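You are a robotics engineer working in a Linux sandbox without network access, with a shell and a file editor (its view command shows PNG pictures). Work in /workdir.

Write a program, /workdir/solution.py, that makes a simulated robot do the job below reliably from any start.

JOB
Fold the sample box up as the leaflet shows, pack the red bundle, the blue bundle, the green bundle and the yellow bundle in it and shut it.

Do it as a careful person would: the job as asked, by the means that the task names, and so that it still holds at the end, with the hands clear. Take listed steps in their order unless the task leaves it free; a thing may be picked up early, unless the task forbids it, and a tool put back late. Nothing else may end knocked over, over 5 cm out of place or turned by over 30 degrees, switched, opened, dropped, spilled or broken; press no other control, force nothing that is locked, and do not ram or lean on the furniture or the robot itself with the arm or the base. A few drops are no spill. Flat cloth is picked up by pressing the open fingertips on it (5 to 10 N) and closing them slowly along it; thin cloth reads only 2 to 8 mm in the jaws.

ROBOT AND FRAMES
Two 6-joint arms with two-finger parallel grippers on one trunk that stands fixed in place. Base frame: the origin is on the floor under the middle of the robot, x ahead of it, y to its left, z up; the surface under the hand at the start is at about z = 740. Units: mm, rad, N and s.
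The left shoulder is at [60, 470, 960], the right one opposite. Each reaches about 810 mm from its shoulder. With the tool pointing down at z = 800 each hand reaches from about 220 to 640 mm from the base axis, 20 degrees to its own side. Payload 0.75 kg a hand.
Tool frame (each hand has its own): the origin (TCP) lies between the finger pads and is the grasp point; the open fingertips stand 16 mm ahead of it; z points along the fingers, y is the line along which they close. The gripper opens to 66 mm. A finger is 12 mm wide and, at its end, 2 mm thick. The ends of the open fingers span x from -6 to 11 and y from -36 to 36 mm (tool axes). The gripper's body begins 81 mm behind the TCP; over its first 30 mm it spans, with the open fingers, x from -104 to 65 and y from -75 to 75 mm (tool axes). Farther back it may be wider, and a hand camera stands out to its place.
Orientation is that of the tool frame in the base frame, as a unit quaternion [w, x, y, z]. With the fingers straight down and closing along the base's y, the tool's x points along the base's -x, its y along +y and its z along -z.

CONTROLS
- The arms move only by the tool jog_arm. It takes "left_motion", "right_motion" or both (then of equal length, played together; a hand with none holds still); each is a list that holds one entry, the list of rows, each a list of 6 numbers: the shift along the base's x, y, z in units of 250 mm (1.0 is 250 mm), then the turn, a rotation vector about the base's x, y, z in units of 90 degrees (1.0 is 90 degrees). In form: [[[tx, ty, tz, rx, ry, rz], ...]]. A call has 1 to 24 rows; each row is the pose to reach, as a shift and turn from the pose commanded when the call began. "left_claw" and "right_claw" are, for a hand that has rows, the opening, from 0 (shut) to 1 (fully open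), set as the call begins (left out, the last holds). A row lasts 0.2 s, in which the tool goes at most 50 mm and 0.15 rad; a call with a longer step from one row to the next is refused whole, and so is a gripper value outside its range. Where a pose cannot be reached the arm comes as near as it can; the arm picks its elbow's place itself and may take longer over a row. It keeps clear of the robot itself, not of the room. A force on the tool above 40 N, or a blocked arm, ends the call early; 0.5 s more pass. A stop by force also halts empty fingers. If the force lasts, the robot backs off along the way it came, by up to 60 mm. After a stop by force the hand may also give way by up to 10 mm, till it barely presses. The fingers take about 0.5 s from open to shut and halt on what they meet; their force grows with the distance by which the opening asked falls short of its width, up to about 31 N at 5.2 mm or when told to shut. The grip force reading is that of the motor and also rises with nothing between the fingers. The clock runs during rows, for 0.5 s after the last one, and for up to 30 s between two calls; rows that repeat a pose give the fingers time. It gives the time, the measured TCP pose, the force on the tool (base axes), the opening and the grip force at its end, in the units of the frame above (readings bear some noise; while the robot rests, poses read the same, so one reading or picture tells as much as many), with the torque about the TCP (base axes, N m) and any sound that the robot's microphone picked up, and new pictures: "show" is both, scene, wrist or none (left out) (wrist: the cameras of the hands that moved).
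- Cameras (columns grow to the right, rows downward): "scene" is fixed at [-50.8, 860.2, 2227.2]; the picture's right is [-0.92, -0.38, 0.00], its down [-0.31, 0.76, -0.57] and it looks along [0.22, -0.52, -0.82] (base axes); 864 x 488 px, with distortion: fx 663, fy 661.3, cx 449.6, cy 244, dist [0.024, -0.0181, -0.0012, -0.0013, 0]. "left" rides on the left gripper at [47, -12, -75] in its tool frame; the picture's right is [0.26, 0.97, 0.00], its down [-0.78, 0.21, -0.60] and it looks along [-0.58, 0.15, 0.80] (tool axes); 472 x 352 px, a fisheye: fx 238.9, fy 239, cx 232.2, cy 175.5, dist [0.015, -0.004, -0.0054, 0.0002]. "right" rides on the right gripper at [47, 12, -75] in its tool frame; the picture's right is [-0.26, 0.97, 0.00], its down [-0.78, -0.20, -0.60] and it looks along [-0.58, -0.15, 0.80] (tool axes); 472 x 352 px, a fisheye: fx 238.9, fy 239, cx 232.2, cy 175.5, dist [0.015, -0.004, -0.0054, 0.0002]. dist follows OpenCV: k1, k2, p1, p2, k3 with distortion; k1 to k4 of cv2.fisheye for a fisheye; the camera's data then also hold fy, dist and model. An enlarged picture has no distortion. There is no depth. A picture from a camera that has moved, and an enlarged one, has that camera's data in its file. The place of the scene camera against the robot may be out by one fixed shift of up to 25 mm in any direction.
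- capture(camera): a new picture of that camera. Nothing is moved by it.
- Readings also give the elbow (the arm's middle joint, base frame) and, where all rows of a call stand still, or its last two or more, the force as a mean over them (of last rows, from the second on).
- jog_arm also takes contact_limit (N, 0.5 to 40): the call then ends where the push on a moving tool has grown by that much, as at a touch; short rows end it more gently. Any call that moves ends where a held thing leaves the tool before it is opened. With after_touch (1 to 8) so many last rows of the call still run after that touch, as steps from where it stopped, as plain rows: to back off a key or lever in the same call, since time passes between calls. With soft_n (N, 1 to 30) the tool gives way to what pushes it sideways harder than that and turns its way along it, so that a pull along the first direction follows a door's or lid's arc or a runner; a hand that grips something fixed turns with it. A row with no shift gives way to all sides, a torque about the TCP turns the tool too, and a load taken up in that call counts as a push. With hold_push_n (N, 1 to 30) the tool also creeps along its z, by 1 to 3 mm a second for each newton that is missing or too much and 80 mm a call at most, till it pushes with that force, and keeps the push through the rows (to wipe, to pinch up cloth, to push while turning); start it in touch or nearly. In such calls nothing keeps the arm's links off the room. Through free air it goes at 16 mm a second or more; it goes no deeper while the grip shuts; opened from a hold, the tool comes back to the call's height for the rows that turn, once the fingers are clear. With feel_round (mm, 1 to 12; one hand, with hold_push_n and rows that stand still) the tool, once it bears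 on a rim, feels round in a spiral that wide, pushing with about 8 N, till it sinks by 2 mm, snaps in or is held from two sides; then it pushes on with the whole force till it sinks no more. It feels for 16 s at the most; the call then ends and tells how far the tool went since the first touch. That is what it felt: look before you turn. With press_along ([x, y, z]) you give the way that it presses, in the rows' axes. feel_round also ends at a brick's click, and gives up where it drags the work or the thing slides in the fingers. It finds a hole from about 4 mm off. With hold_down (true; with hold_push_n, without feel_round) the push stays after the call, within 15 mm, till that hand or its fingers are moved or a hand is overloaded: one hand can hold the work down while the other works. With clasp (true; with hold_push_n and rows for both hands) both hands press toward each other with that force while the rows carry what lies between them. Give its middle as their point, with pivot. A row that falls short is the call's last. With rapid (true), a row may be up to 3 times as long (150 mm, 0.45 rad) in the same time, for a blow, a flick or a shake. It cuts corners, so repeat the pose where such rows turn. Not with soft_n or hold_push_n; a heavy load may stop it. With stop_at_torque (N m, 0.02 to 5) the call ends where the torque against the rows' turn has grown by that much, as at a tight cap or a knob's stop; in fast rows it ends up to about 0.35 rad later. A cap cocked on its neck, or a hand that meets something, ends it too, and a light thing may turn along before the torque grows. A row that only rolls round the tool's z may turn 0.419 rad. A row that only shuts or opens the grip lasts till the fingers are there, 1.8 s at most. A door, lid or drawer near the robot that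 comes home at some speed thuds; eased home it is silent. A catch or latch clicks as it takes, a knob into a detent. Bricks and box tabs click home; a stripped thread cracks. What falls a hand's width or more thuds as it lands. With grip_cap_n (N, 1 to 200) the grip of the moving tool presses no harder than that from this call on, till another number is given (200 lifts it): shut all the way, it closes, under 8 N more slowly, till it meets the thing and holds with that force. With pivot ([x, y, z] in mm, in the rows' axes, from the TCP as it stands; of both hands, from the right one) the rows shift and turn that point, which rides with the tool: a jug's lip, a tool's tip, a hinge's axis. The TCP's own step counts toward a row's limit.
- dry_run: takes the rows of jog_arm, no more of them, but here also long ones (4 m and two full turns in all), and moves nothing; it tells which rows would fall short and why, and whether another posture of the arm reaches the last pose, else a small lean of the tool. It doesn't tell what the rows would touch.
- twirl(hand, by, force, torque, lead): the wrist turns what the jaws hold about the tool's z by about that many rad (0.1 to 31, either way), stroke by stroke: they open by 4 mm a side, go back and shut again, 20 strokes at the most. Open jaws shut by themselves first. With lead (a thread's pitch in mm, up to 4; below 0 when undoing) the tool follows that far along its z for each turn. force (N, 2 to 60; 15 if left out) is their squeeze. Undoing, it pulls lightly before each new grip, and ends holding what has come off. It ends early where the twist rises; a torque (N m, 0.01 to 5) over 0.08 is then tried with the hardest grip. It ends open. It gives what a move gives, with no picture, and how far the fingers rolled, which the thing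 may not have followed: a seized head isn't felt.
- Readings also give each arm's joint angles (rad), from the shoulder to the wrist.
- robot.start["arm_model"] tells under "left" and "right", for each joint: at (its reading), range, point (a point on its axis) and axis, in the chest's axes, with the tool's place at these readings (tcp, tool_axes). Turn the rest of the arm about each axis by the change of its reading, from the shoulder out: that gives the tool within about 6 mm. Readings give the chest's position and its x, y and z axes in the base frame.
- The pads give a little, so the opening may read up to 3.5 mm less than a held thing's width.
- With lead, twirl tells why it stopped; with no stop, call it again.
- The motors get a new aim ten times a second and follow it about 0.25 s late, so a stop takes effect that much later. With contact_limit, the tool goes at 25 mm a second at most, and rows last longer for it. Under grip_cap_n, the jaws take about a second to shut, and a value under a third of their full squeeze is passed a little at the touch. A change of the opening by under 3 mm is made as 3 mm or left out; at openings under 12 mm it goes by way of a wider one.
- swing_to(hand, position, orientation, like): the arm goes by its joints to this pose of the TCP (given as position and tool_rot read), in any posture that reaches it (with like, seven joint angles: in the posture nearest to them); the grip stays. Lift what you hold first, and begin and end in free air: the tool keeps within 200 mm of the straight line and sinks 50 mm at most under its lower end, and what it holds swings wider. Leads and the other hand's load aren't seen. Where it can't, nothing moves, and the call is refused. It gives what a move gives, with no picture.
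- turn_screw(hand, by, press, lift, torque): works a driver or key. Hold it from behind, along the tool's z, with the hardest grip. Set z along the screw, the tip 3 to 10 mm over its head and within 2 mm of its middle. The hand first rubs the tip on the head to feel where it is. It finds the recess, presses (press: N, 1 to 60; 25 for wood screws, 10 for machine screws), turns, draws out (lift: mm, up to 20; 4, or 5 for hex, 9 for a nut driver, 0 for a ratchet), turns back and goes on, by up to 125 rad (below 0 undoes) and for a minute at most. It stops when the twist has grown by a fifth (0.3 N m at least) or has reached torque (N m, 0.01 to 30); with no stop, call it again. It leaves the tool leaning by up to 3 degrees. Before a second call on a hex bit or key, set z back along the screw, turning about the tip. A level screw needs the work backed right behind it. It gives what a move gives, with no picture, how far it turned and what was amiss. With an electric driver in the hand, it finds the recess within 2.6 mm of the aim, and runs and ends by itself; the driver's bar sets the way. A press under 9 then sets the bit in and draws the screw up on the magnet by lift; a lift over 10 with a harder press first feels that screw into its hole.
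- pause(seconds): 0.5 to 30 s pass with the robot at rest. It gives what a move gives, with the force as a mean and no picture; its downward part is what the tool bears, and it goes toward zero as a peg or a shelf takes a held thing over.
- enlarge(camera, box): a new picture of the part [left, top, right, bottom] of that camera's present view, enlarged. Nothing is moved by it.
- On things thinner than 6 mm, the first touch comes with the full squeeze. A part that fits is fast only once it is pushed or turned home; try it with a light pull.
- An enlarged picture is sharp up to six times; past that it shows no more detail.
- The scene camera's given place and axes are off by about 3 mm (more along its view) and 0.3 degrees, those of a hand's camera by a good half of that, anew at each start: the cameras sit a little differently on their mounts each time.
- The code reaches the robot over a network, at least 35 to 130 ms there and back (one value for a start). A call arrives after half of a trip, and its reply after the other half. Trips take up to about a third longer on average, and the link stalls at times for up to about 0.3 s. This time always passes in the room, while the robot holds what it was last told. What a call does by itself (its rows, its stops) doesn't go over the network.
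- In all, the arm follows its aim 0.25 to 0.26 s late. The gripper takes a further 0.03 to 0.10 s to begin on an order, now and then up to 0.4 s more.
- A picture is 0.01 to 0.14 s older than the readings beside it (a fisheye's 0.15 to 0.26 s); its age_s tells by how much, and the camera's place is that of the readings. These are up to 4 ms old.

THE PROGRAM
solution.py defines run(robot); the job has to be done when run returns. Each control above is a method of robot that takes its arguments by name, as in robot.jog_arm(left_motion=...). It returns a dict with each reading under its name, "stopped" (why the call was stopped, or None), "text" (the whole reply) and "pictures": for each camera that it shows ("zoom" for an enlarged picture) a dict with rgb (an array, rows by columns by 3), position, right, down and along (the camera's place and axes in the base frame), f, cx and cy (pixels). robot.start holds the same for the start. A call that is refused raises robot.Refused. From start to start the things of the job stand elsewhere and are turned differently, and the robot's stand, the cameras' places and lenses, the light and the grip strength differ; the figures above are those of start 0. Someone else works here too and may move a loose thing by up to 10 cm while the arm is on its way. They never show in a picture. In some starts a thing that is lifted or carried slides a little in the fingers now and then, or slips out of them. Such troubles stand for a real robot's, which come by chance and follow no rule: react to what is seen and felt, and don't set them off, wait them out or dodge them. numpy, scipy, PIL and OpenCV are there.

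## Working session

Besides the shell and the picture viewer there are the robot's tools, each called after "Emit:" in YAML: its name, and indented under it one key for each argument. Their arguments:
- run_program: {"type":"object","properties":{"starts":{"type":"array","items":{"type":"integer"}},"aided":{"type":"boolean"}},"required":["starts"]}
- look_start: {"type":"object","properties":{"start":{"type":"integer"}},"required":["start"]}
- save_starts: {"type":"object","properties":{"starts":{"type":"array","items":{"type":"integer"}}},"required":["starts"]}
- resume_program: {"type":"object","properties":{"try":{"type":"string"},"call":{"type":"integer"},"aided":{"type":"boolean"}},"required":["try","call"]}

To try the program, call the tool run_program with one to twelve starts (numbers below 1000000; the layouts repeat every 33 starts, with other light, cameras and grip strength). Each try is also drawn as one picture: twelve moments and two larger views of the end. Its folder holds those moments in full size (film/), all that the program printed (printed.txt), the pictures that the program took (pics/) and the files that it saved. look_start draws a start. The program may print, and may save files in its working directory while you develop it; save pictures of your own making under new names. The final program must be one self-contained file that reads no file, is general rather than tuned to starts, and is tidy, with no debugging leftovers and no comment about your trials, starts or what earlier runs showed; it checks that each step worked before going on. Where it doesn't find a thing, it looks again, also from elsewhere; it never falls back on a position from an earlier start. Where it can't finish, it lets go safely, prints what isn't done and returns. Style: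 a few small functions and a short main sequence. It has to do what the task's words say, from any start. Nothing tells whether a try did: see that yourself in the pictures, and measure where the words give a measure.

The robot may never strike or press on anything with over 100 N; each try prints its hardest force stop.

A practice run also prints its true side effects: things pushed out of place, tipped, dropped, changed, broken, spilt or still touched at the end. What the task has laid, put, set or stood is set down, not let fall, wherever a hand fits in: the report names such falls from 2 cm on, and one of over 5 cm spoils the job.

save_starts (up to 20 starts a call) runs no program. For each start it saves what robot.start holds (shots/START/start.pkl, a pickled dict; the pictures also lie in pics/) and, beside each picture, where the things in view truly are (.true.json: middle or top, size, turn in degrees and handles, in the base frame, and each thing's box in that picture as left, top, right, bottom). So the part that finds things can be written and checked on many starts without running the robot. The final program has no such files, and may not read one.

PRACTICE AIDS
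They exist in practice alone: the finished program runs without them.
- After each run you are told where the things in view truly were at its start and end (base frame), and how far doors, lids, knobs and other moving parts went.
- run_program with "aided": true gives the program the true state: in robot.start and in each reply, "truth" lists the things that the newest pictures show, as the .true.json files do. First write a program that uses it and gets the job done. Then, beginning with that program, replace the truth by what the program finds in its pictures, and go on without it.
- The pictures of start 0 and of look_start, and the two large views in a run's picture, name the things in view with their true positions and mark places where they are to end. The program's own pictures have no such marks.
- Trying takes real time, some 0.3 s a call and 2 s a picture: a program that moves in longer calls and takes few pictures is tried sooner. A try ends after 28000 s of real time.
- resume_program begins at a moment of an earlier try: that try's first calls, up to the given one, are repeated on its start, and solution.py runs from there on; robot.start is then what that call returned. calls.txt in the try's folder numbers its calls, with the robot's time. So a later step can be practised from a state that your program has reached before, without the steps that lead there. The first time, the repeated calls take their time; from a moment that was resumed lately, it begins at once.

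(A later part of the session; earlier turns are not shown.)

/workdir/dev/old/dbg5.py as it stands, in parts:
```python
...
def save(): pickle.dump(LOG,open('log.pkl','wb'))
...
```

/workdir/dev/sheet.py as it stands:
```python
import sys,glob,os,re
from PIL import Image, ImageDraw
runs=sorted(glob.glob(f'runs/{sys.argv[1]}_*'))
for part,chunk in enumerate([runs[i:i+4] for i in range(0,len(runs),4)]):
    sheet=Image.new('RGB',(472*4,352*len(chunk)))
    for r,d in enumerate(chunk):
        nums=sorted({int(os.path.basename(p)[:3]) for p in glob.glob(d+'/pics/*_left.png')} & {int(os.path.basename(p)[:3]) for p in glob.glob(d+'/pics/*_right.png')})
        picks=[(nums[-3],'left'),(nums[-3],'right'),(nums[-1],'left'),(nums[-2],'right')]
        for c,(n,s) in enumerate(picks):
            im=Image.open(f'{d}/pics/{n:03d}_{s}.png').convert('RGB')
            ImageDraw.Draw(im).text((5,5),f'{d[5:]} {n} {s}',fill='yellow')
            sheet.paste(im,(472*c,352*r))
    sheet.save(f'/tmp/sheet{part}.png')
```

Emit:
run_program:
  starts: [1075,1076,1077,1079,1080,1081,1082,1083,1085,1086,1087,1088]

```text
start 1075: the program ran to its end; ended at 1077 s after 469 calls; force stops 0; side effects: none; picture: runs/102_start1075/film.png
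truly, at the start (base frame, mm): sample box middle [471.0, 49.0, 741.0], turned -180.0 degrees; bundle middle [393.0, 378.0, 752.0], turned -57.0 degrees; sample box inside top [471.0, 47.0, 743.0], turned -180.0 degrees; bundle middle [603.0, 318.0, 752.0], turned 173.0 degrees; bundle middle [289.0, -259.0, 752.0], turned 100.0 degrees; bundle middle [428.0, -421.0, 752.0], turned -117.0 degrees; sample box right front ear middle [350.0, 166.0, 741.0], turned to -0.0 degrees (shut 90.0, open 0.0); sample box right side middle [350.0, 48.0, 741.0], turned to 0.0 degrees (shut 90.0, open 0.0); sample box front wall middle [471.0, 165.0, 741.0], turned to -0.0 degrees (shut 90.0, open 0.0); sample box wall top middle [471.0, 193.0, 741.0], turned to -0.0 degrees (shut 90.0, open 0.0); sample box inner wall middle [470.0, 220.0, 741.0], turned to 0.0 degrees (shut 90.0, open 0.0); sample box right back ear middle [350.0, -67.0, 741.0], turned to 0.0 degrees (shut 90.0, open 0.0); sample box right lid wing middle [361.0, -182.0, 741.0], turned to 0.0 degrees (shut 90.0, open 0.0); sample box back wall middle [471.0, -68.0, 741.0], turned to -0.0 degrees (shut 90.0, open 0.0); sample box left front ear middle [592.0, 166.0, 741.0], turned to -0.0 degrees (shut 90.0, open 0.0); sample box lid middle [472.0, -179.0, 741.0], turned to 0.0 degrees (shut 90.0, open 0.0)
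truly, at the end (base frame, mm): sample box wall top middle [385.0, 105.0, 791.0], turned to 89.3 degrees (shut 90.0, open 0.0); sample box lid flap middle [385.0, 96.0, 770.0], turned to 87.0 degrees (shut 90.0, open 0.0); sample box front wall middle [385.0, 108.0, 766.0], turned to 89.4 degrees (shut 90.0, open 0.0); sample box inner wall middle [385.0, 101.0, 766.0], turned to 89.8 degrees (shut 90.0, open 0.0); sample box back wall middle [382.0, -77.0, 766.0], turned to 87.5 degrees (shut 90.0, open 0.0); sample box lid middle [383.0, 9.0, 790.0], turned to 92.7 degrees (shut 90.0, open 0.0); sample box right lid wing middle [292.0, 14.0, 771.0], turned to 92.7 degrees (shut 90.0, open 0.0); sample box right side middle [287.0, 18.0, 766.0], turned to 90.0 degrees (shut 90.0, open 0.0); sample box left side middle [480.0, 14.0, 766.0], turned to 90.0 degrees (shut 90.0, open 0.0); leaflet middle [742.0, 43.0, 873.0], turned -87.0 degrees
truly, parts that move: sample box right front ear turns from 90 (shut) to 0 (open) degrees: -0 at the start, -61.4 to 149.5 on the way, 89.6 at the end; sample box right side turns from 90 (shut) to 0 (open) degrees: 0 at the start, 0 to 155.6 on the way, 90 at the end; sample box front wall turns from 90 (shut) to 0 (open) degrees: -0 at the start, -0.1 to 90.5 on the way, 89.4 at the end; sample box wall top turns from 90 (shut) to 0 (open) degrees: -0 at the start, -0.2 to 97.4 on the way, 89.3 at the end; sample box inner wall turns from 90 (shut) to 0 (open) degrees: 0 at the start, 0 to 109.8 on the way, 89.8 at the end; sample box right back ear turns from 90 (shut) to 0 (open) degrees: 0 at the start, -61.3 to 166.1 on the way, 90.1 at the end; sample box right lid wing turns from 90 (shut) to 0 (open) degrees: 0 at the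 start, 0 to 159.9 on the way, 92.7 at the end; sample box back wall turns from 90 (shut) to 0 (open) degrees: -0 at the start, -0.1 to 90.5 on the way, 87.5 at the end
Trouble in trying to start the creases: stopped in row 3 (right hand): the held thing left the tool; the commanded pose is now the measured one
The box is folded, packed and shut.

start 1076: the program ran to its end; ended at 1142 s after 484 calls; force stops 0; side effects: none; picture: runs/102_start1076/film.png
truly, at the start (base frame, mm): sample box middle [438.0, 91.0, 741.0], turned -178.0 degrees; bundle middle [325.0, 331.0, 752.0], turned 113.0 degrees; sample box inside top [438.0, 89.0, 743.0], turned -178.0 degrees; bundle middle [402.0, 432.0, 752.0], turned 61.0 degrees; bundle middle [323.0, -301.0, 752.0], turned 93.0 degrees; bundle middle [534.0, -432.0, 752.0], turned 53.0 degrees; sample box right front ear middle [313.0, 204.0, 741.0], turned to -0.0 degrees (shut 90.0, open 0.0); sample box front wall middle [434.0, 207.0, 741.0], turned to -0.0 degrees (shut 90.0, open 0.0); sample box wall top middle [433.0, 235.0, 741.0], turned to -0.0 degrees (shut 90.0, open 0.0); sample box inner wall middle [432.0, 262.0, 741.0], turned to 0.0 degrees (shut 90.0, open 0.0); sample box right side middle [317.0, 87.0, 741.0], turned to 0.0 degrees (shut 90.0, open 0.0); sample box right lid wing middle [334.0, -143.0, 741.0], turned to 0.0 degrees (shut 90.0, open 0.0); sample box right back ear middle [321.0, -29.0, 741.0], turned to 0.0 degrees (shut 90.0, open 0.0); sample box lid middle [445.0, -137.0, 741.0], turned to 0.0 degrees (shut 90.0, open 0.0); sample box back wall middle [442.0, -26.0, 741.0], turned to -0.0 degrees (shut 90.0, open 0.0); sample box left front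 ear middle [555.0, 212.0, 741.0], turned to -0.0 degrees (shut 90.0, open 0.0)
truly, at the end (base frame, mm): sample box wall top middle [384.0, 102.0, 791.0], turned to 87.6 degrees (shut 90.0, open 0.0); sample box back wall middle [385.0, -79.0, 766.0], turned to 87.5 degrees (shut 90.0, open 0.0); sample box lid flap middle [384.0, 94.0, 771.0], turned to 87.2 degrees (shut 90.0, open 0.0); sample box front wall middle [384.0, 106.0, 766.0], turned to 89.4 degrees (shut 90.0, open 0.0); sample box inner wall middle [384.0, 98.0, 767.0], turned to 91.5 degrees (shut 90.0, open 0.0); sample box lid middle [384.0, 7.0, 791.0], turned to 92.5 degrees (shut 90.0, open 0.0); sample box right lid wing middle [294.0, 9.0, 772.0], turned to 94.8 degrees (shut 90.0, open 0.0); sample box right side middle [288.0, 13.0, 766.0], turned to 90.0 degrees (shut 90.0, open 0.0); sample box left side middle [481.0, 15.0, 766.0], turned to 90.1 degrees (shut 90.0, open 0.0); leaflet middle [801.0, -88.0, 873.0], turned -91.0 degrees
truly, parts that move: sample box right front ear turns from 90 (shut) to 0 (open) degrees: -0 at the start, -54.6 to 150.3 on the way, 89.6 at the end; sample box front wall turns from 90 (shut) to 0 (open) degrees: -0 at the start, -0.1 to 90.6 on the way, 89.4 at the end; sample box wall top turns from 90 (shut) to 0 (open) degrees: -0 at the start, -0.2 to 97.5 on the way, 87.6 at the end; sample box inner wall turns from 90 (shut) to 0 (open) degrees: 0 at the start, 0 to 109.7 on the way, 91.5 at the end; sample box right side turns from 90 (shut) to 0 (open) degrees: 0 at the start, 0 to 153.5 on the way, 90 at the end; sample box right lid wing turns from 90 (shut) to 0 (open) degrees: 0 at the start, 0 to 163.2 on the way, 94.8 at the end; sample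 box right back ear turns from 90 (shut) to 0 (open) degrees: 0 at the start, -54.5 to 161.8 on the way, 89.7 at the end; sample box lid turns from 90 (shut) to 0 (open) degrees: 0 at the start, -1.1 to 92.5 on the way, 92.5 at the end
The box is folded, packed and shut.

start 1077: the program ran to its end; ended at 1106 s after 488 calls; force stops 0; side effects: none; picture: runs/102_start1077/film.png
truly, at the start (base frame, mm): sample box middle [446.0, 106.0, 741.0], turned -175.0 degrees; bundle middle [626.0, 315.0, 752.0], turned -42.0 degrees; sample box inside top [446.0, 105.0, 743.0], turned -175.0 degrees; bundle middle [574.0, 430.0, 752.0], turned -37.0 degrees; bundle middle [374.0, -328.0, 752.0], turned -35.0 degrees; bundle middle [485.0, -338.0, 752.0], turned -70.0 degrees; sample box right front ear middle [314.0, 212.0, 741.0], turned to -0.0 degrees (shut 90.0, open 0.0); sample box front wall middle [435.0, 222.0, 741.0], turned to -0.0 degrees (shut 90.0, open 0.0); sample box wall top middle [432.0, 250.0, 741.0], turned to -0.0 degrees (shut 90.0, open 0.0); sample box inner wall middle [430.0, 277.0, 741.0], turned to 0.0 degrees (shut 90.0, open 0.0); sample box right side middle [325.0, 95.0, 741.0], turned to 0.0 degrees (shut 90.0, open 0.0); sample box right lid wing middle [357.0, -134.0, 741.0], turned to 0.0 degrees (shut 90.0, open 0.0); sample box right back ear middle [337.0, -20.0, 741.0], turned to 0.0 degrees (shut 90.0, open 0.0); sample box left front ear middle [555.0, 235.0, 741.0], turned to -0.0 degrees (shut 90.0, open 0.0); sample box lid middle [468.0, -120.0, 741.0], turned to 0.0 degrees (shut 90.0, open 0.0); sample box back wall middle [457.0, -9.0, 741.0], turned to -0.0 degrees (shut 90.0, open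 0.0)
truly, at the end (base frame, mm): sample box wall top middle [388.0, 98.0, 791.0], turned to 87.1 degrees (shut 90.0, open 0.0); sample box lid flap middle [388.0, 90.0, 770.0], turned to 87.1 degrees (shut 90.0, open 0.0); sample box front wall middle [388.0, 102.0, 766.0], turned to 89.4 degrees (shut 90.0, open 0.0); sample box inner wall middle [388.0, 95.0, 767.0], turned to 92.1 degrees (shut 90.0, open 0.0); sample box back wall middle [386.0, -83.0, 766.0], turned to 87.4 degrees (shut 90.0, open 0.0); sample box lid middle [387.0, 3.0, 791.0], turned to 92.5 degrees (shut 90.0, open 0.0); sample box right side middle [291.0, 11.0, 766.0], turned to 91.3 degrees (shut 90.0, open 0.0); sample box left side middle [484.0, 8.0, 766.0], turned to 90.0 degrees (shut 90.0, open 0.0); leaflet middle [743.0, -51.0, 873.0], turned -104.0 degrees
truly, parts that move: sample box right front ear turns from 90 (shut) to 0 (open) degrees: -0 at the start, -56.5 to 153.8 on the way, 89.6 at the end; sample box front wall turns from 90 (shut) to 0 (open) degrees: -0 at the start, -0.1 to 90.5 on the way, 89.4 at the end; sample box wall top turns from 90 (shut) to 0 (open) degrees: -0 at the start, -0.2 to 97.9 on the way, 87.1 at the end; sample box inner wall turns from 90 (shut) to 0 (open) degrees: 0 at the start, 0 to 109.6 on the way, 92.1 at the end; sample box right side turns from 90 (shut) to 0 (open) degrees: 0 at the start, 0 to 154.1 on the way, 91.3 at the end; sample box right lid wing turns from 90 (shut) to 0 (open) degrees: 0 at the start, 0 to 162.1 on the way, 93.9 at the end; sample box right back ear turns from 90 (shut) to 0 (open) degrees: 0 at the start, -56.5 to 166 on the way, 90.1 at the end; sample box left front ear turns from 90 (shut) to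 0 (open) degrees: -0 at the start, -76 to 146.3 on the way, 89.6 at the end
The box is folded, packed and shut.

start 1079: the program ran to its end; ended at 1020 s after 450 calls; force stops 0; side effects: none; picture: runs/102_start1079/film.png
truly, at the start (base frame, mm): sample box middle [402.0, 55.0, 741.0], turned 158.0 degrees; bundle middle [690.0, 148.0, 752.0], turned 115.0 degrees; sample box inside top [401.0, 53.0, 743.0], turned 158.0 degrees; bundle middle [560.0, 290.0, 752.0], turned 94.0 degrees; bundle middle [342.0, -419.0, 752.0], turned 167.0 degrees; bundle middle [472.0, -479.0, 752.0], turned 178.0 degrees; sample box right side middle [289.0, 99.0, 741.0], turned to 0.0 degrees (shut 90.0, open 0.0); sample box left lid wing middle [421.0, -201.0, 741.0], turned to 0.0 degrees (shut 90.0, open 0.0); sample box lid flap middle [280.0, -256.0, 741.0], turned to 0.0 degrees (shut 90.0, open 0.0); sample box lid middle [319.0, -157.0, 741.0], turned to 0.0 degrees (shut 90.0, open 0.0); sample box right front ear middle [332.0, 208.0, 741.0], turned to -0.0 degrees (shut 90.0, open 0.0); sample box front wall middle [445.0, 163.0, 741.0], turned to -0.0 degrees (shut 90.0, open 0.0); sample box right back ear middle [247.0, -9.0, 741.0], turned to 0.0 degrees (shut 90.0, open 0.0); sample box wall top middle [455.0, 189.0, 741.0], turned to -0.0 degrees (shut 90.0, open 0.0); sample box back wall middle [359.0, -54.0, 741.0], turned to -0.0 degrees (shut 90.0, open 0.0); sample box inner wall middle [465.0, 214.0, 741.0], turned to 0.0 degrees (shut 90.0, open 0.0)
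truly, at the end (base frame, mm): sample box wall top middle [385.0, 102.0, 791.0], turned to 89.4 degrees (shut 90.0, open 0.0); sample box lid flap middle [385.0, 94.0, 770.0], turned to 85.8 degrees (shut 90.0, open 0.0); sample box front wall middle [385.0, 105.0, 766.0], turned to 89.5 degrees (shut 90.0, open 0.0); sample box inner wall middle [385.0, 99.0, 766.0], turned to 91.1 degrees (shut 90.0, open 0.0); sample box back wall middle [386.0, -79.0, 766.0], turned to 87.5 degrees (shut 90.0, open 0.0); sample box lid middle [386.0, 6.0, 790.0], turned to 92.6 degrees (shut 90.0, open 0.0); sample box right lid wing middle [295.0, 9.0, 771.0], turned to 94.3 degrees (shut 90.0, open 0.0); sample box right side middle [289.0, 13.0, 766.0], turned to 90.0 degrees (shut 90.0, open 0.0); sample box left side middle [482.0, 14.0, 766.0], turned to 90.1 degrees (shut 90.0, open 0.0); leaflet middle [710.0, -140.0, 873.0], turned -89.0 degrees
truly, parts that move: sample box right side turns from 90 (shut) to 0 (open) degrees: 0 at the start, 0 to 154 on the way, 90 at the end; sample box left lid wing turns from 90 (shut) to 0 (open) degrees: 0 at the start, 0 to 169.2 on the way, 98.3 at the end; sample box lid flap turns from 90 (shut) to 0 (open) degrees: 0 at the start, 0 to 116.5 on the way, 85.8 at the end; sample box lid turns from 90 (shut) to 0 (open) degrees: 0 at the start, -1.1 to 92.6 on the way, 92.6 at the end; sample box right front ear turns from 90 (shut) to 0 (open) degrees: -0 at the start, -55.6 to 152.6 on the way, 89.6 at the end; sample box front wall turns from 90 (shut) to 0 (open) degrees: -0 at the start, -0.1 to 90.6 on the way, 89.5 at the end; sample box right back ear turns from 90 (shut) to 0 (open) degrees: 0 at the start, -55.6 to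 164.5 on the way, 89.8 at the end; sample box wall top turns from 90 (shut) to 0 (open) degrees: -0 at the start, -0.1 to 97.4 on the way, 89.4 at the end
The box is folded, packed and shut.

start 1080: the program ran to its end; ended at 1063 s after 457 calls; force stops 0; side effects: none; picture: runs/102_start1080/film.png
truly, at the start (base frame, mm): sample box middle [385.0, 66.0, 741.0], turned 149.0 degrees; bundle middle [358.0, 404.0, 752.0], turned 30.0 degrees; sample box inside top [384.0, 64.0, 743.0], turned 149.0 degrees; bundle middle [676.0, 306.0, 752.0], turned 46.0 degrees; bundle middle [361.0, -326.0, 752.0], turned 84.0 degrees; bundle middle [487.0, -446.0, 752.0], turned -49.0 degrees; sample box left lid wing middle [361.0, -189.0, 741.0], turned to 0.0 degrees (shut 90.0, open 0.0); sample box left back ear middle [429.0, -96.0, 741.0], turned to 0.0 degrees (shut 90.0, open 0.0); sample box lid middle [268.0, -129.0, 741.0], turned to 0.0 degrees (shut 90.0, open 0.0); sample box back wall middle [325.0, -34.0, 741.0], turned to -0.0 degrees (shut 90.0, open 0.0); sample box right front ear middle [341.0, 229.0, 741.0], turned to -0.0 degrees (shut 90.0, open 0.0); sample box lid flap middle [213.0, -220.0, 741.0], turned to 0.0 degrees (shut 90.0, open 0.0); sample box front wall middle [444.0, 166.0, 741.0], turned to -0.0 degrees (shut 90.0, open 0.0); sample box wall top middle [459.0, 189.0, 741.0], turned to -0.0 degrees (shut 90.0, open 0.0); sample box inner wall middle [473.0, 213.0, 741.0], turned to -0.0 degrees (shut 90.0, open 0.0); sample box right side middle [281.0, 128.0, 741.0], turned to 0.0 degrees (shut 90.0, open 0.0)
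truly, at the end (base frame, mm): sample box wall top middle [392.0, 101.0, 791.0], turned to 89.6 degrees (shut 90.0, open 0.0); sample box lid flap middle [392.0, 93.0, 770.0], turned to 87.0 degrees (shut 90.0, open 0.0); sample box back wall middle [389.0, -80.0, 766.0], turned to 87.5 degrees (shut 90.0, open 0.0); sample box front wall middle [392.0, 104.0, 766.0], turned to 89.4 degrees (shut 90.0, open 0.0); sample box inner wall middle [392.0, 97.0, 766.0], turned to 89.6 degrees (shut 90.0, open 0.0); sample box lid middle [390.0, 6.0, 790.0], turned to 92.6 degrees (shut 90.0, open 0.0); sample box right side middle [294.0, 14.0, 766.0], turned to 90.2 degrees (shut 90.0, open 0.0); sample box left side middle [487.0, 11.0, 766.0], turned to 90.0 degrees (shut 90.0, open 0.0); leaflet middle [758.0, -69.0, 873.0], turned -83.0 degrees
truly, parts that move: sample box left lid wing turns from 90 (shut) to 0 (open) degrees: 0 at the start, 0 to 172 on the way, 99.8 at the end; sample box left back ear turns from 90 (shut) to 0 (open) degrees: 0 at the start, -72.8 to 158.9 on the way, 89.4 at the end; sample box lid turns from 90 (shut) to 0 (open) degrees: 0 at the start, -1.1 to 92.6 on the way, 92.6 at the end; sample box back wall turns from 90 (shut) to 0 (open) degrees: -0 at the start, -0.1 to 90.5 on the way, 87.5 at the end; sample box right front ear turns from 90 (shut) to 0 (open) degrees: -0 at the start, -62.5 to 152.4 on the way, 89.6 at the end; sample box lid flap turns from 90 (shut) to 0 (open) degrees: 0 at the start, 0 to 109.9 on the way, 87 at the end; sample box front wall turns from 90 (shut) to 0 (open) degrees: -0 at the start, -0.1 to 90.6 on the way, 89.4 at the end; sample box wall top turns from 90 (shut) to 0 (open) degrees: -0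 at the start, -0.1 to 97.3 on the way, 89.6 at the end
The box is folded, packed and shut.

start 1081: the program ran to its end; ended at 1035 s after 460 calls; force stops 0; side effects: none; picture: runs/102_start1081/film.png
truly, at the start (base frame, mm): sample box middle [453.0, 109.0, 741.0], turned -176.0 degrees; bundle middle [413.0, 412.0, 752.0], turned -179.0 degrees; sample box inside top [453.0, 107.0, 743.0], turned -176.0 degrees; bundle middle [560.0, 478.0, 752.0], turned -29.0 degrees; bundle middle [342.0, -287.0, 752.0], turned -107.0 degrees; bundle middle [735.0, -294.0, 752.0], turned 83.0 degrees; sample box right front ear middle [323.0, 216.0, 741.0], turned to -0.0 degrees (shut 90.0, open 0.0); sample box front wall middle [444.0, 225.0, 741.0], turned to -0.0 degrees (shut 90.0, open 0.0); sample box wall top middle [442.0, 252.0, 741.0], turned to -0.0 degrees (shut 90.0, open 0.0); sample box inner wall middle [440.0, 280.0, 741.0], turned to 0.0 degrees (shut 90.0, open 0.0); sample box right side middle [332.0, 99.0, 741.0], turned to 0.0 degrees (shut 90.0, open 0.0); sample box right back ear middle [341.0, -16.0, 741.0], turned to 0.0 degrees (shut 90.0, open 0.0); sample box right lid wing middle [360.0, -130.0, 741.0], turned to 0.0 degrees (shut 90.0, open 0.0); sample box left front ear middle [564.0, 235.0, 741.0], turned to -0.0 degrees (shut 90.0, open 0.0); sample box back wall middle [462.0, -7.0, 741.0], turned to -0.0 degrees (shut 90.0, open 0.0); sample box left side middle [574.0, 118.0, 741.0], turned to 0.0 degrees (shut 90.0, open 0.0)
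truly, at the end (base frame, mm): sample box wall top middle [394.0, 108.0, 791.0], turned to 88.5 degrees (shut 90.0, open 0.0); sample box lid flap middle [394.0, 99.0, 770.0], turned to 87.0 degrees (shut 90.0, open 0.0); sample box front wall middle [394.0, 111.0, 766.0], turned to 89.4 degrees (shut 90.0, open 0.0); sample box back wall middle [395.0, -74.0, 766.0], turned to 87.4 degrees (shut 90.0, open 0.0); sample box inner wall middle [394.0, 104.0, 767.0], turned to 90.7 degrees (shut 90.0, open 0.0); sample box lid middle [395.0, 12.0, 790.0], turned to 92.7 degrees (shut 90.0, open 0.0); sample box right lid wing middle [304.0, 14.0, 771.0], turned to 95.1 degrees (shut 90.0, open 0.0); sample box right side middle [298.0, 18.0, 766.0], turned to 90.0 degrees (shut 90.0, open 0.0); sample box left side middle [491.0, 20.0, 766.0], turned to 90.0 degrees (shut 90.0, open 0.0)
truly, parts that move: sample box right front ear turns from 90 (shut) to 0 (open) degrees: -0 at the start, -54.6 to 150.9 on the way, 89.6 at the end; sample box front wall turns from 90 (shut) to 0 (open) degrees: -0 at the start, -0.1 to 90.5 on the way, 89.4 at the end; sample box wall top turns from 90 (shut) to 0 (open) degrees: -0 at the start, -0.1 to 97.4 on the way, 88.5 at the end; sample box inner wall turns from 90 (shut) to 0 (open) degrees: 0 at the start, 0 to 109.2 on the way, 90.7 at the end; sample box right side turns from 90 (shut) to 0 (open) degrees: 0 at the start, 0 to 153.6 on the way, 90 at the end; sample box right back ear turns from 90 (shut) to 0 (open) degrees: 0 at the start, -54.6 to 161.6 on the way, 89.4 at the end; sample box right lid wing turns from 90 (shut) to 0 (open) degrees: 0 at the start, 0 to 164.1 on the way, 95.1 at the end; sample box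 left front ear turns from 90 (shut) to 0 (open) degrees: -0 at the start, -70.7 to 147.6 on the way, 89.6 at the end
Trouble in trying to start the creases: stopped in row 4 (right hand): the held thing left the tool; the commanded pose is now the measured one
The box is folded, packed and shut.

start 1082: the program ran to its end; ended at 1107 s after 501 calls; force stops 1, the hardest at 44 N; side effects: none; picture: runs/102_start1082/film.png
truly, at the start (base frame, mm): sample box middle [428.0, 68.0, 741.0], turned 159.0 degrees; bundle middle [380.0, 432.0, 752.0], turned 104.0 degrees; sample box inside top [427.0, 66.0, 743.0], turned 159.0 degrees; bundle middle [563.0, 348.0, 752.0], turned 173.0 degrees; bundle middle [443.0, -382.0, 752.0], turned -5.0 degrees; bundle middle [506.0, -268.0, 752.0], turned -55.0 degrees; sample box lid middle [346.0, -144.0, 741.0], turned to -0.0 degrees (shut 90.0, open 0.0); sample box right lid wing middle [241.0, -107.0, 741.0], turned to 0.0 degrees (shut 90.0, open 0.0); sample box back wall middle [386.0, -40.0, 741.0], turned to -0.0 degrees (shut 90.0, open 0.0); sample box right side middle [315.0, 112.0, 741.0], turned to 0.0 degrees (shut 90.0, open 0.0); sample box right front ear middle [358.0, 221.0, 741.0], turned to -0.0 degrees (shut 90.0, open 0.0); sample box lid flap middle [307.0, -243.0, 741.0], turned to 0.0 degrees (shut 90.0, open 0.0); sample box left lid wing middle [448.0, -187.0, 741.0], turned to 0.0 degrees (shut 90.0, open 0.0); sample box right back ear middle [273.0, 4.0, 741.0], turned to 0.0 degrees (shut 90.0, open 0.0); sample box left back ear middle [499.0, -84.0, 741.0], turned to 0.0 degrees (shut 90.0, open 0.0); sample box front wall middle [470.0, 176.0, 741.0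], turned to -0.0 degrees (shut 90.0, open 0.0)
truly, at the end (base frame, mm): sample box middle [391.0, 12.0, 741.0], turned 180.0 degrees; sample box wall top middle [391.0, 100.0, 791.0], turned to 89.5 degrees (shut 90.0, open 0.0); sample box lid flap middle [391.0, 92.0, 770.0], turned to 87.0 degrees (shut 90.0, open 0.0); sample box front wall middle [391.0, 103.0, 766.0], turned to 89.4 degrees (shut 90.0, open 0.0); sample box back wall middle [391.0, -81.0, 766.0], turned to 87.5 degrees (shut 90.0, open 0.0); sample box inner wall middle [391.0, 96.0, 766.0], turned to 89.7 degrees (shut 90.0, open 0.0); sample box lid middle [391.0, 4.0, 790.0], turned to 92.6 degrees (shut 90.0, open 0.0); sample box right side middle [295.0, 12.0, 766.0], turned to 90.0 degrees (shut 90.0, open 0.0); sample box left side middle [487.0, 11.0, 766.0], turned to 90.1 degrees (shut 90.0, open 0.0)
truly, parts that move: sample box lid turns from 90 (shut) to 0 (open) degrees: -0 at the start, -1.1 to 92.6 on the way, 92.6 at the end; sample box right lid wing turns from 90 (shut) to 0 (open) degrees: 0 at the start, 0 to 165.7 on the way, 96 at the end; sample box back wall turns from 90 (shut) to 0 (open) degrees: -0 at the start, -0 to 90.5 on the way, 87.5 at the end; sample box right side turns from 90 (shut) to 0 (open) degrees: 0 at the start, 0 to 152.9 on the way, 90 at the end; sample box right front ear turns from 90 (shut) to 0 (open) degrees: -0 at the start, -52.2 to 150.4 on the way, 89.6 at the end; sample box lid flap turns from 90 (shut) to 0 (open) degrees: 0 at the start, 0 to 112.3 on the way, 87 at the end; sample box left lid wing turns from 90 (shut) to 0 (open) degrees: 0 at the start, 0 to 168.9 on the way, 98.2 at the end; sample box right back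 ear turns from 90 (shut) to 0 (open) degrees: 0 at the start, -52.1 to 162.2 on the way, 89.5 at the end
Trouble in trying to start the creases: stopped in row 3 (right hand): the force on the tool passed its limit at 44 N (the readings are from after the stop); the commanded pose is now the measured one
The box is folded, packed and shut.

start 1083: the program ran to its end; ended at 1109 s after 495 calls; force stops 0; side effects: none; picture: runs/102_start1083/film.png
truly, at the start (base frame, mm): sample box middle [340.0, 50.0, 741.0], turned 148.0 degrees; bundle middle [283.0, 355.0, 752.0], turned 78.0 degrees; sample box inside top [339.0, 49.0, 743.0], turned 148.0 degrees; bundle middle [450.0, 348.0, 752.0], turned -40.0 degrees; bundle middle [324.0, -416.0, 752.0], turned 85.0 degrees; bundle middle [500.0, -326.0, 752.0], turned -46.0 degrees; sample box right front ear middle [299.0, 214.0, 741.0], turned to -0.0 degrees (shut 90.0, open 0.0); sample box left back ear middle [383.0, -112.0, 741.0], turned to 0.0 degrees (shut 90.0, open 0.0); sample box left lid wing middle [314.0, -204.0, 741.0], turned to 0.0 degrees (shut 90.0, open 0.0); sample box front wall middle [401.0, 149.0, 741.0], turned to -0.0 degrees (shut 90.0, open 0.0); sample box right side middle [237.0, 114.0, 741.0], turned to 0.0 degrees (shut 90.0, open 0.0); sample box wall top middle [416.0, 173.0, 741.0], turned to -0.0 degrees (shut 90.0, open 0.0); sample box back wall middle [279.0, -49.0, 741.0], turned to -0.0 degrees (shut 90.0, open 0.0); sample box lid middle [221.0, -144.0, 741.0], turned to 0.0 degrees (shut 90.0, open 0.0); sample box inner wall middle [430.0, 196.0, 741.0], turned to 0.0 degrees (shut 90.0, open 0.0); sample box left side middle [444.0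, -13.0, 741.0], turned to 0.0 degrees (shut 90.0, open 0.0)
truly, at the end (base frame, mm): sample box wall top middle [388.0, 105.0, 791.0], turned to 88.9 degrees (shut 90.0, open 0.0); sample box back wall middle [389.0, -77.0, 766.0], turned to 87.5 degrees (shut 90.0, open 0.0); sample box lid flap middle [388.0, 97.0, 770.0], turned to 86.5 degrees (shut 90.0, open 0.0); sample box front wall middle [388.0, 108.0, 766.0], turned to 89.4 degrees (shut 90.0, open 0.0); sample box inner wall middle [388.0, 101.0, 767.0], turned to 90.8 degrees (shut 90.0, open 0.0); sample box lid middle [388.0, 9.0, 790.0], turned to 92.6 degrees (shut 90.0, open 0.0); sample box right lid wing middle [298.0, 12.0, 771.0], turned to 95.4 degrees (shut 90.0, open 0.0); sample box right side middle [292.0, 15.0, 766.0], turned to 90.0 degrees (shut 90.0, open 0.0); sample box left side middle [485.0, 17.0, 766.0], turned to 90.0 degrees (shut 90.0, open 0.0); leaflet middle [704.0, -90.0, 873.0], turned -93.0 degrees
truly, parts that move: sample box right front ear turns from 90 (shut) to 0 (open) degrees: -0 at the start, -68.9 to 150.4 on the way, 89.6 at the end; sample box left back ear turns from 90 (shut) to 0 (open) degrees: 0 at the start, -71.5 to 160.4 on the way, 89.4 at the end; sample box left lid wing turns from 90 (shut) to 0 (open) degrees: 0 at the start, 0 to 172 on the way, 99.9 at the end; sample box front wall turns from 90 (shut) to 0 (open) degrees: -0 at the start, -0.1 to 90.6 on the way, 89.4 at the end; sample box right side turns from 90 (shut) to 0 (open) degrees: 0 at the start, 0 to 157.9 on the way, 90 at the end; sample box wall top turns from 90 (shut) to 0 (open) degrees: -0 at the start, -0.1 to 97.4 on the way, 88.9 at the end; sample box back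 wall turns from 90 (shut) to 0 (open) degrees: -0 at the start, -0 to 90.6 on the way, 87.5 at the end; sample box lid turns from 90 (shut) to 0 (open) degrees: 0 at the start, -1.1 to 92.6 on the way, 92.6 at the end
The box is folded, packed and shut.

start 1085: the program ran to its end; ended at 1063 s after 456 calls; force stops 0; side effects: none; picture: runs/102_start1085/film.png
truly, at the start (base frame, mm): sample box middle [388.0, 42.0, 741.0], turned 175.0 degrees; bundle middle [365.0, 311.0, 752.0], turned 124.0 degrees; sample box inside top [388.0, 40.0, 743.0], turned 175.0 degrees; bundle middle [532.0, 305.0, 752.0], turned -94.0 degrees; bundle middle [293.0, -379.0, 752.0], turned 122.0 degrees; bundle middle [426.0, -461.0, 752.0], turned 101.0 degrees; sample box inner wall middle [404.0, 213.0, 741.0], turned to 0.0 degrees (shut 90.0, open 0.0); sample box wall top middle [401.0, 185.0, 741.0], turned to -0.0 degrees (shut 90.0, open 0.0); sample box front wall middle [399.0, 158.0, 741.0], turned to -0.0 degrees (shut 90.0, open 0.0); sample box left front ear middle [519.0, 148.0, 741.0], turned to -0.0 degrees (shut 90.0, open 0.0); sample box right front ear middle [278.0, 170.0, 741.0], turned to -0.0 degrees (shut 90.0, open 0.0); sample box lid middle [368.0, -185.0, 741.0], turned to 0.0 degrees (shut 90.0, open 0.0); sample box right lid wing middle [257.0, -178.0, 741.0], turned to 0.0 degrees (shut 90.0, open 0.0); sample box left side middle [509.0, 31.0, 741.0], turned to 0.0 degrees (shut 90.0, open 0.0); sample box back wall middle [378.0, -74.0, 741.0], turned to -0.0 degrees (shut 90.0, open 0.0); sample box right back ear middle [258.0, -63.0, 741.0], turned to 0.0 degrees (shut 90.0, open 0.0)
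truly, at the end (base frame, mm): sample box wall top middle [387.0, 103.0, 791.0], turned to 87.6 degrees (shut 90.0, open 0.0); sample box lid flap middle [387.0, 95.0, 770.0], turned to 87.1 degrees (shut 90.0, open 0.0); sample box front wall middle [387.0, 106.0, 766.0], turned to 89.4 degrees (shut 90.0, open 0.0); sample box inner wall middle [387.0, 99.0, 767.0], turned to 91.5 degrees (shut 90.0, open 0.0); sample box back wall middle [386.0, -78.0, 766.0], turned to 87.5 degrees (shut 90.0, open 0.0); sample box lid middle [387.0, 7.0, 790.0], turned to 92.6 degrees (shut 90.0, open 0.0); sample box right lid wing middle [297.0, 11.0, 771.0], turned to 96.3 degrees (shut 90.0, open 0.0); sample box right side middle [290.0, 15.0, 766.0], turned to 90.0 degrees (shut 90.0, open 0.0); sample box left side middle [483.0, 14.0, 766.0], turned to 90.1 degrees (shut 90.0, open 0.0); leaflet middle [745.0, 23.0, 873.0], turned -93.0 degrees
truly, parts that move: sample box inner wall turns from 90 (shut) to 0 (open) degrees: 0 at the start, 0 to 109.5 on the way, 91.5 at the end; sample box wall top turns from 90 (shut) to 0 (open) degrees: -0 at the start, -0.2 to 97.5 on the way, 87.6 at the end; sample box front wall turns from 90 (shut) to 0 (open) degrees: -0 at the start, -0.1 to 90.6 on the way, 89.4 at the end; sample box left front ear turns from 90 (shut) to 0 (open) degrees: -0 at the start, -71.5 to 149.2 on the way, 89.6 at the end; sample box right front ear turns from 90 (shut) to 0 (open) degrees: -0 at the start, -43.5 to 152.2 on the way, 89.6 at the end; sample box lid turns from 90 (shut) to 0 (open) degrees: 0 at the start, -1.1 to 92.6 on the way, 92.6 at the end; sample box right lid wing turns from 90 (shut) to 0 (open) degrees: 0 at the start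, 0 to 165.3 on the way, 96.3 at the end; sample box left side turns from 90 (shut) to 0 (open) degrees: 0 at the start, 0 to 158.7 on the way, 90.1 at the end
The box is folded, packed and shut.

start 1086: the program ran to its end; ended at 1071 s after 461 calls; force stops 0; side effects: none; picture: runs/102_start1086/film.png
truly, at the start (base frame, mm): sample box middle [330.0, 2.0, 741.0], turned 179.0 degrees; bundle middle [267.0, 312.0, 752.0], turned 57.0 degrees; sample box inside top [330.0, 0.0, 743.0], turned 179.0 degrees; bundle middle [405.0, 328.0, 752.0], turned 146.0 degrees; bundle middle [306.0, -521.0, 752.0], turned 42.0 degrees; bundle middle [515.0, -380.0, 752.0], turned 104.0 degrees; sample box back wall middle [329.0, -114.0, 741.0], turned to -0.0 degrees (shut 90.0, open 0.0); sample box lid middle [328.0, -225.0, 741.0], turned to 0.0 degrees (shut 90.0, open 0.0); sample box right back ear middle [208.0, -113.0, 741.0], turned to 0.0 degrees (shut 90.0, open 0.0); sample box right lid wing middle [217.0, -227.0, 741.0], turned to 0.0 degrees (shut 90.0, open 0.0); sample box right front ear middle [210.0, 121.0, 741.0], turned to -0.0 degrees (shut 90.0, open 0.0); sample box front wall middle [331.0, 118.0, 741.0], turned to -0.0 degrees (shut 90.0, open 0.0); sample box wall top middle [332.0, 146.0, 741.0], turned to -0.0 degrees (shut 90.0, open 0.0); sample box left back ear middle [450.0, -115.0, 741.0], turned to 0.0 degrees (shut 90.0, open 0.0); sample box left lid wing middle [439.0, -230.0, 741.0], turned to 0.0 degrees (shut 90.0, open 0.0); sample box inner wall middle [332.0, 174.0, 741.0], turned to 0.0 degrees (shut 90.0, open 0.0)
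truly, at the end (base frame, mm): sample box wall top middle [383.0, 102.0, 791.0], turned to 88.4 degrees (shut 90.0, open 0.0); sample box lid flap middle [383.0, 94.0, 770.0], turned to 87.0 degrees (shut 90.0, open 0.0); sample box front wall middle [383.0, 105.0, 766.0], turned to 89.4 degrees (shut 90.0, open 0.0); sample box inner wall middle [383.0, 98.0, 767.0], turned to 90.8 degrees (shut 90.0, open 0.0); sample box back wall middle [381.0, -79.0, 766.0], turned to 87.5 degrees (shut 90.0, open 0.0); sample box lid middle [382.0, 6.0, 790.0], turned to 92.6 degrees (shut 90.0, open 0.0); sample box right lid wing middle [292.0, 11.0, 771.0], turned to 94.5 degrees (shut 90.0, open 0.0); sample box right side middle [286.0, 15.0, 766.0], turned to 90.0 degrees (shut 90.0, open 0.0); sample box left side middle [479.0, 12.0, 766.0], turned to 90.0 degrees (shut 90.0, open 0.0); leaflet middle [729.0, -144.0, 873.0], turned -97.0 degrees
truly, parts that move: sample box back wall turns from 90 (shut) to 0 (open) degrees: -0 at the start, -0.1 to 90.5 on the way, 87.5 at the end; sample box lid turns from 90 (shut) to 0 (open) degrees: 0 at the start, -1.1 to 92.6 on the way, 92.6 at the end; sample box right back ear turns from 90 (shut) to 0 (open) degrees: 0 at the start, -55.2 to 163.8 on the way, 89.6 at the end; sample box right lid wing turns from 90 (shut) to 0 (open) degrees: 0 at the start, 0 to 162.8 on the way, 94.5 at the end; sample box right front ear turns from 90 (shut) to 0 (open) degrees: -0 at the start, -55.3 to 151.2 on the way, 89.6 at the end; sample box front wall turns from 90 (shut) to 0 (open) degrees: -0 at the start, -0.1 to 90.6 on the way, 89.4 at the end; sample box wall top turns from 90 (shut) to 0 (open) degrees: -0 at the start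, -0.1 to 97.4 on the way, 88.4 at the end; sample box left back ear turns from 90 (shut) to 0 (open) degrees: 0 at the start, -71.1 to 158.6 on the way, 89.4 at the end
The box is folded, packed and shut.

start 1087: the program ran to its end; ended at 1088 s after 487 calls; force stops 1, the hardest at 41 N; side effects: none; picture: runs/102_start1087/film.png
truly, at the start (base frame, mm): sample box middle [351.0, 131.0, 741.0], turned -171.0 degrees; bundle middle [371.0, 448.0, 752.0], turned 124.0 degrees; sample box inside top [351.0, 129.0, 743.0], turned -171.0 degrees; bundle middle [548.0, 362.0, 752.0], turned -114.0 degrees; bundle middle [423.0, -363.0, 752.0], turned -124.0 degrees; bundle middle [313.0, -405.0, 752.0], turned 142.0 degrees; sample box lid middle [386.0, -94.0, 741.0], turned to 0.0 degrees (shut 90.0, open 0.0); sample box right lid wing middle [277.0, -114.0, 741.0], turned to 0.0 degrees (shut 90.0, open 0.0); sample box back wall middle [369.0, 16.0, 741.0], turned to -0.0 degrees (shut 90.0, open 0.0); sample box right back ear middle [249.0, -2.0, 741.0], turned to 0.0 degrees (shut 90.0, open 0.0); sample box lid flap middle [403.0, -199.0, 741.0], turned to 0.0 degrees (shut 90.0, open 0.0); sample box left lid wing middle [496.0, -80.0, 741.0], turned to 0.0 degrees (shut 90.0, open 0.0); sample box left back ear middle [488.0, 35.0, 741.0], turned to 0.0 degrees (shut 90.0, open 0.0); sample box right side middle [231.0, 112.0, 741.0], turned to 0.0 degrees (shut 90.0, open 0.0); sample box front wall middle [333.0, 245.0, 741.0], turned to -0.0 degrees (shut 90.0, open 0.0); sample box wall top middle [329.0, 273.0, 741.0], turned to -0.0 degrees (shut 90.0, open 0.0)
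truly, at the end (base frame, mm): sample box wall top middle [384.0, 101.0, 791.0], turned to 88.1 degrees (shut 90.0, open 0.0); sample box lid flap middle [384.0, 93.0, 770.0], turned to 87.1 degrees (shut 90.0, open 0.0); sample box front wall middle [384.0, 105.0, 766.0], turned to 89.4 degrees (shut 90.0, open 0.0); sample box inner wall middle [384.0, 98.0, 767.0], turned to 91.1 degrees (shut 90.0, open 0.0); sample box back wall middle [383.0, -80.0, 766.0], turned to 87.5 degrees (shut 90.0, open 0.0); sample box lid middle [384.0, 6.0, 790.0], turned to 92.6 degrees (shut 90.0, open 0.0); sample box right lid wing middle [294.0, 9.0, 771.0], turned to 96.8 degrees (shut 90.0, open 0.0); sample box right side middle [288.0, 13.0, 766.0], turned to 91.5 degrees (shut 90.0, open 0.0); sample box left side middle [480.0, 12.0, 766.0], turned to 90.0 degrees (shut 90.0, open 0.0); leaflet middle [712.0, 44.0, 873.0], turned -86.0 degrees
truly, parts that move: sample box lid turns from 90 (shut) to 0 (open) degrees: 0 at the start, -1.1 to 92.6 on the way, 92.6 at the end; sample box right lid wing turns from 90 (shut) to 0 (open) degrees: 0 at the start, 0 to 166.7 on the way, 96.8 at the end; sample box back wall turns from 90 (shut) to 0 (open) degrees: -0 at the start, -0 to 90.5 on the way, 87.5 at the end; sample box right back ear turns from 90 (shut) to 0 (open) degrees: 0 at the start, -68.3 to 164.1 on the way, 90.4 at the end; sample box lid flap turns from 90 (shut) to 0 (open) degrees: 0 at the start, 0 to 112.7 on the way, 87.1 at the end; sample box left lid wing turns from 90 (shut) to 0 (open) degrees: 0 at the start, 0 to 169.7 on the way, 98.6 at the end; sample box left back ear turns from 90 (shut) to 0 (open) degrees: 0 at the start, -75.1 to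 159.3 on the way, 89.7 at the end; sample box right side turns from 90 (shut) to 0 (open) degrees: 0 at the start, 0 to 157.8 on the way, 91.5 at the end
Trouble in trying to start the creases: stopped in row 2 (right hand): the force on the tool passed its limit at 41 N (the readings are from after the stop); the commanded pose is now the measured one
The box is folded, packed and shut.

start 1088: the program ran to its end; ended at 1125 s after 495 calls; force stops 1, the hardest at 40 N; side effects: none; picture: runs/102_start1088/film.png
truly, at the start (base frame, mm): sample box middle [444.0, 177.0, 741.0], turned -166.0 degrees; bundle middle [387.0, 465.0, 752.0], turned -99.0 degrees; sample box inside top [445.0, 175.0, 743.0], turned -166.0 degrees; bundle middle [641.0, 493.0, 752.0], turned -100.0 degrees; bundle middle [481.0, -371.0, 752.0], turned 97.0 degrees; bundle middle [450.0, -252.0, 752.0], turned 46.0 degrees; sample box right lid wing middle [392.0, -74.0, 741.0], turned to 0.0 degrees (shut 90.0, open 0.0); sample box right back ear middle [355.0, 35.0, 741.0], turned to 0.0 degrees (shut 90.0, open 0.0); sample box wall top middle [409.0, 317.0, 741.0], turned to -0.0 degrees (shut 90.0, open 0.0); sample box inner wall middle [403.0, 343.0, 741.0], turned to 0.0 degrees (shut 90.0, open 0.0); sample box front wall middle [416.0, 289.0, 741.0], turned to -0.0 degrees (shut 90.0, open 0.0); sample box right front ear middle [298.0, 261.0, 741.0], turned to -0.0 degrees (shut 90.0, open 0.0); sample box lid middle [499.0, -44.0, 741.0], turned to 0.0 degrees (shut 90.0, open 0.0); sample box right side middle [327.0, 147.0, 741.0], turned to 0.0 degrees (shut 90.0, open 0.0); sample box back wall middle [472.0, 64.0, 741.0], turned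 to -0.0 degrees (shut 90.0, open 0.0); sample box left front ear middle [533.0, 320.0, 741.0], turned to -0.0 degrees (shut 90.0, open 0.0)
truly, at the end (base frame, mm): sample box wall top middle [390.0, 107.0, 791.0], turned to 88.3 degrees (shut 90.0, open 0.0); sample box lid flap middle [390.0, 98.0, 770.0], turned to 87.0 degrees (shut 90.0, open 0.0); sample box front wall middle [390.0, 110.0, 766.0], turned to 89.4 degrees (shut 90.0, open 0.0); sample box inner wall middle [390.0, 103.0, 767.0], turned to 90.8 degrees (shut 90.0, open 0.0); sample box back wall middle [392.0, -74.0, 766.0], turned to 87.4 degrees (shut 90.0, open 0.0); sample box lid middle [391.0, 11.0, 790.0], turned to 92.6 degrees (shut 90.0, open 0.0); sample box right lid wing middle [301.0, 13.0, 771.0], turned to 95.6 degrees (shut 90.0, open 0.0); sample box right side middle [294.0, 17.0, 766.0], turned to 89.9 degrees (shut 90.0, open 0.0); sample box left side middle [487.0, 19.0, 766.0], turned to 90.0 degrees (shut 90.0, open 0.0); leaflet middle [758.0, 7.0, 873.0], turned -101.0 degrees
truly, parts that move: sample box right lid wing turns from 90 (shut) to 0 (open) degrees: 0 at the start, 0 to 164.9 on the way, 95.6 at the end; sample box right back ear turns from 90 (shut) to 0 (open) degrees: 0 at the start, -61.1 to 160.6 on the way, 89.4 at the end; sample box wall top turns from 90 (shut) to 0 (open) degrees: -0 at the start, -0.2 to 97.5 on the way, 88.3 at the end; sample box inner wall turns from 90 (shut) to 0 (open) degrees: 0 at the start, 0 to 110 on the way, 90.8 at the end; sample box front wall turns from 90 (shut) to 0 (open) degrees: -0 at the start, -0.1 to 90.7 on the way, 89.4 at the end; sample box right front ear turns from 90 (shut) to 0 (open)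 degrees: -0 at the start, -61.2 to 151.6 on the way, 89.6 at the end; sample box lid turns from 90 (shut) to 0 (open) degrees: 0 at the start, -1.1 to 92.6 on the way, 92.6 at the end; sample box right side turns from 90 (shut) to 0 (open) degrees: 0 at the start, 0 to 155.6 on the way, 89.9 at the end
Trouble in trying to start the creases: stopped in row 3 (left hand): the force on the tool passed its limit at 40 N (the readings are from after the stop); the commanded pose is now the measured one
The box is folded, packed and shut.
```

```bash
cd /workdir; python3 dev/sheet.py 102; python3 - <<'Q'
from PIL import Image, ImageDraw
import glob,os
d='runs/101_start1183/pics/'
names=['438_left','439_left','448_left','449_left','454_left','455_left','462_left','467_left']
names=[n for n in names if os.path.exists(d+n+'.png')]
s=Image.new('RGB',(472*4,352*2))
for i,n in enumerate(names):
    im=Image.open(d+n+'.png').convert('RGB'); ImageDraw.Draw(im).text((5,5),n,fill='yellow'); s.paste(im,(472*(i%4),352*(i//4)))
s.save('/tmp/red1183.png')
Q
cmp solution.py src/v5/final.py && echo same; cat runs/101_*/printed.txt runs/102_*/printed.txt | sed -E 's/row [0-9]+ \((left|right) hand\)//; s/at [0-9]+ N.*//' | cut -c1-120 | sort | uniq -c; grep -l Trouble runs/10[12]_*/printed.txt | wc -l
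```

```text
same
     24 The box is folded, packed and shut.
      1 Trouble in trying to pack the red bundle: stopped in : the force on the tool changed by as much as was asked; the comman
      6 Trouble in trying to start the creases: stopped in : the force on the tool passed its limit 
      5 Trouble in trying to start the creases: stopped in : the held thing left the tool; the commanded pose is now the measure
10
```

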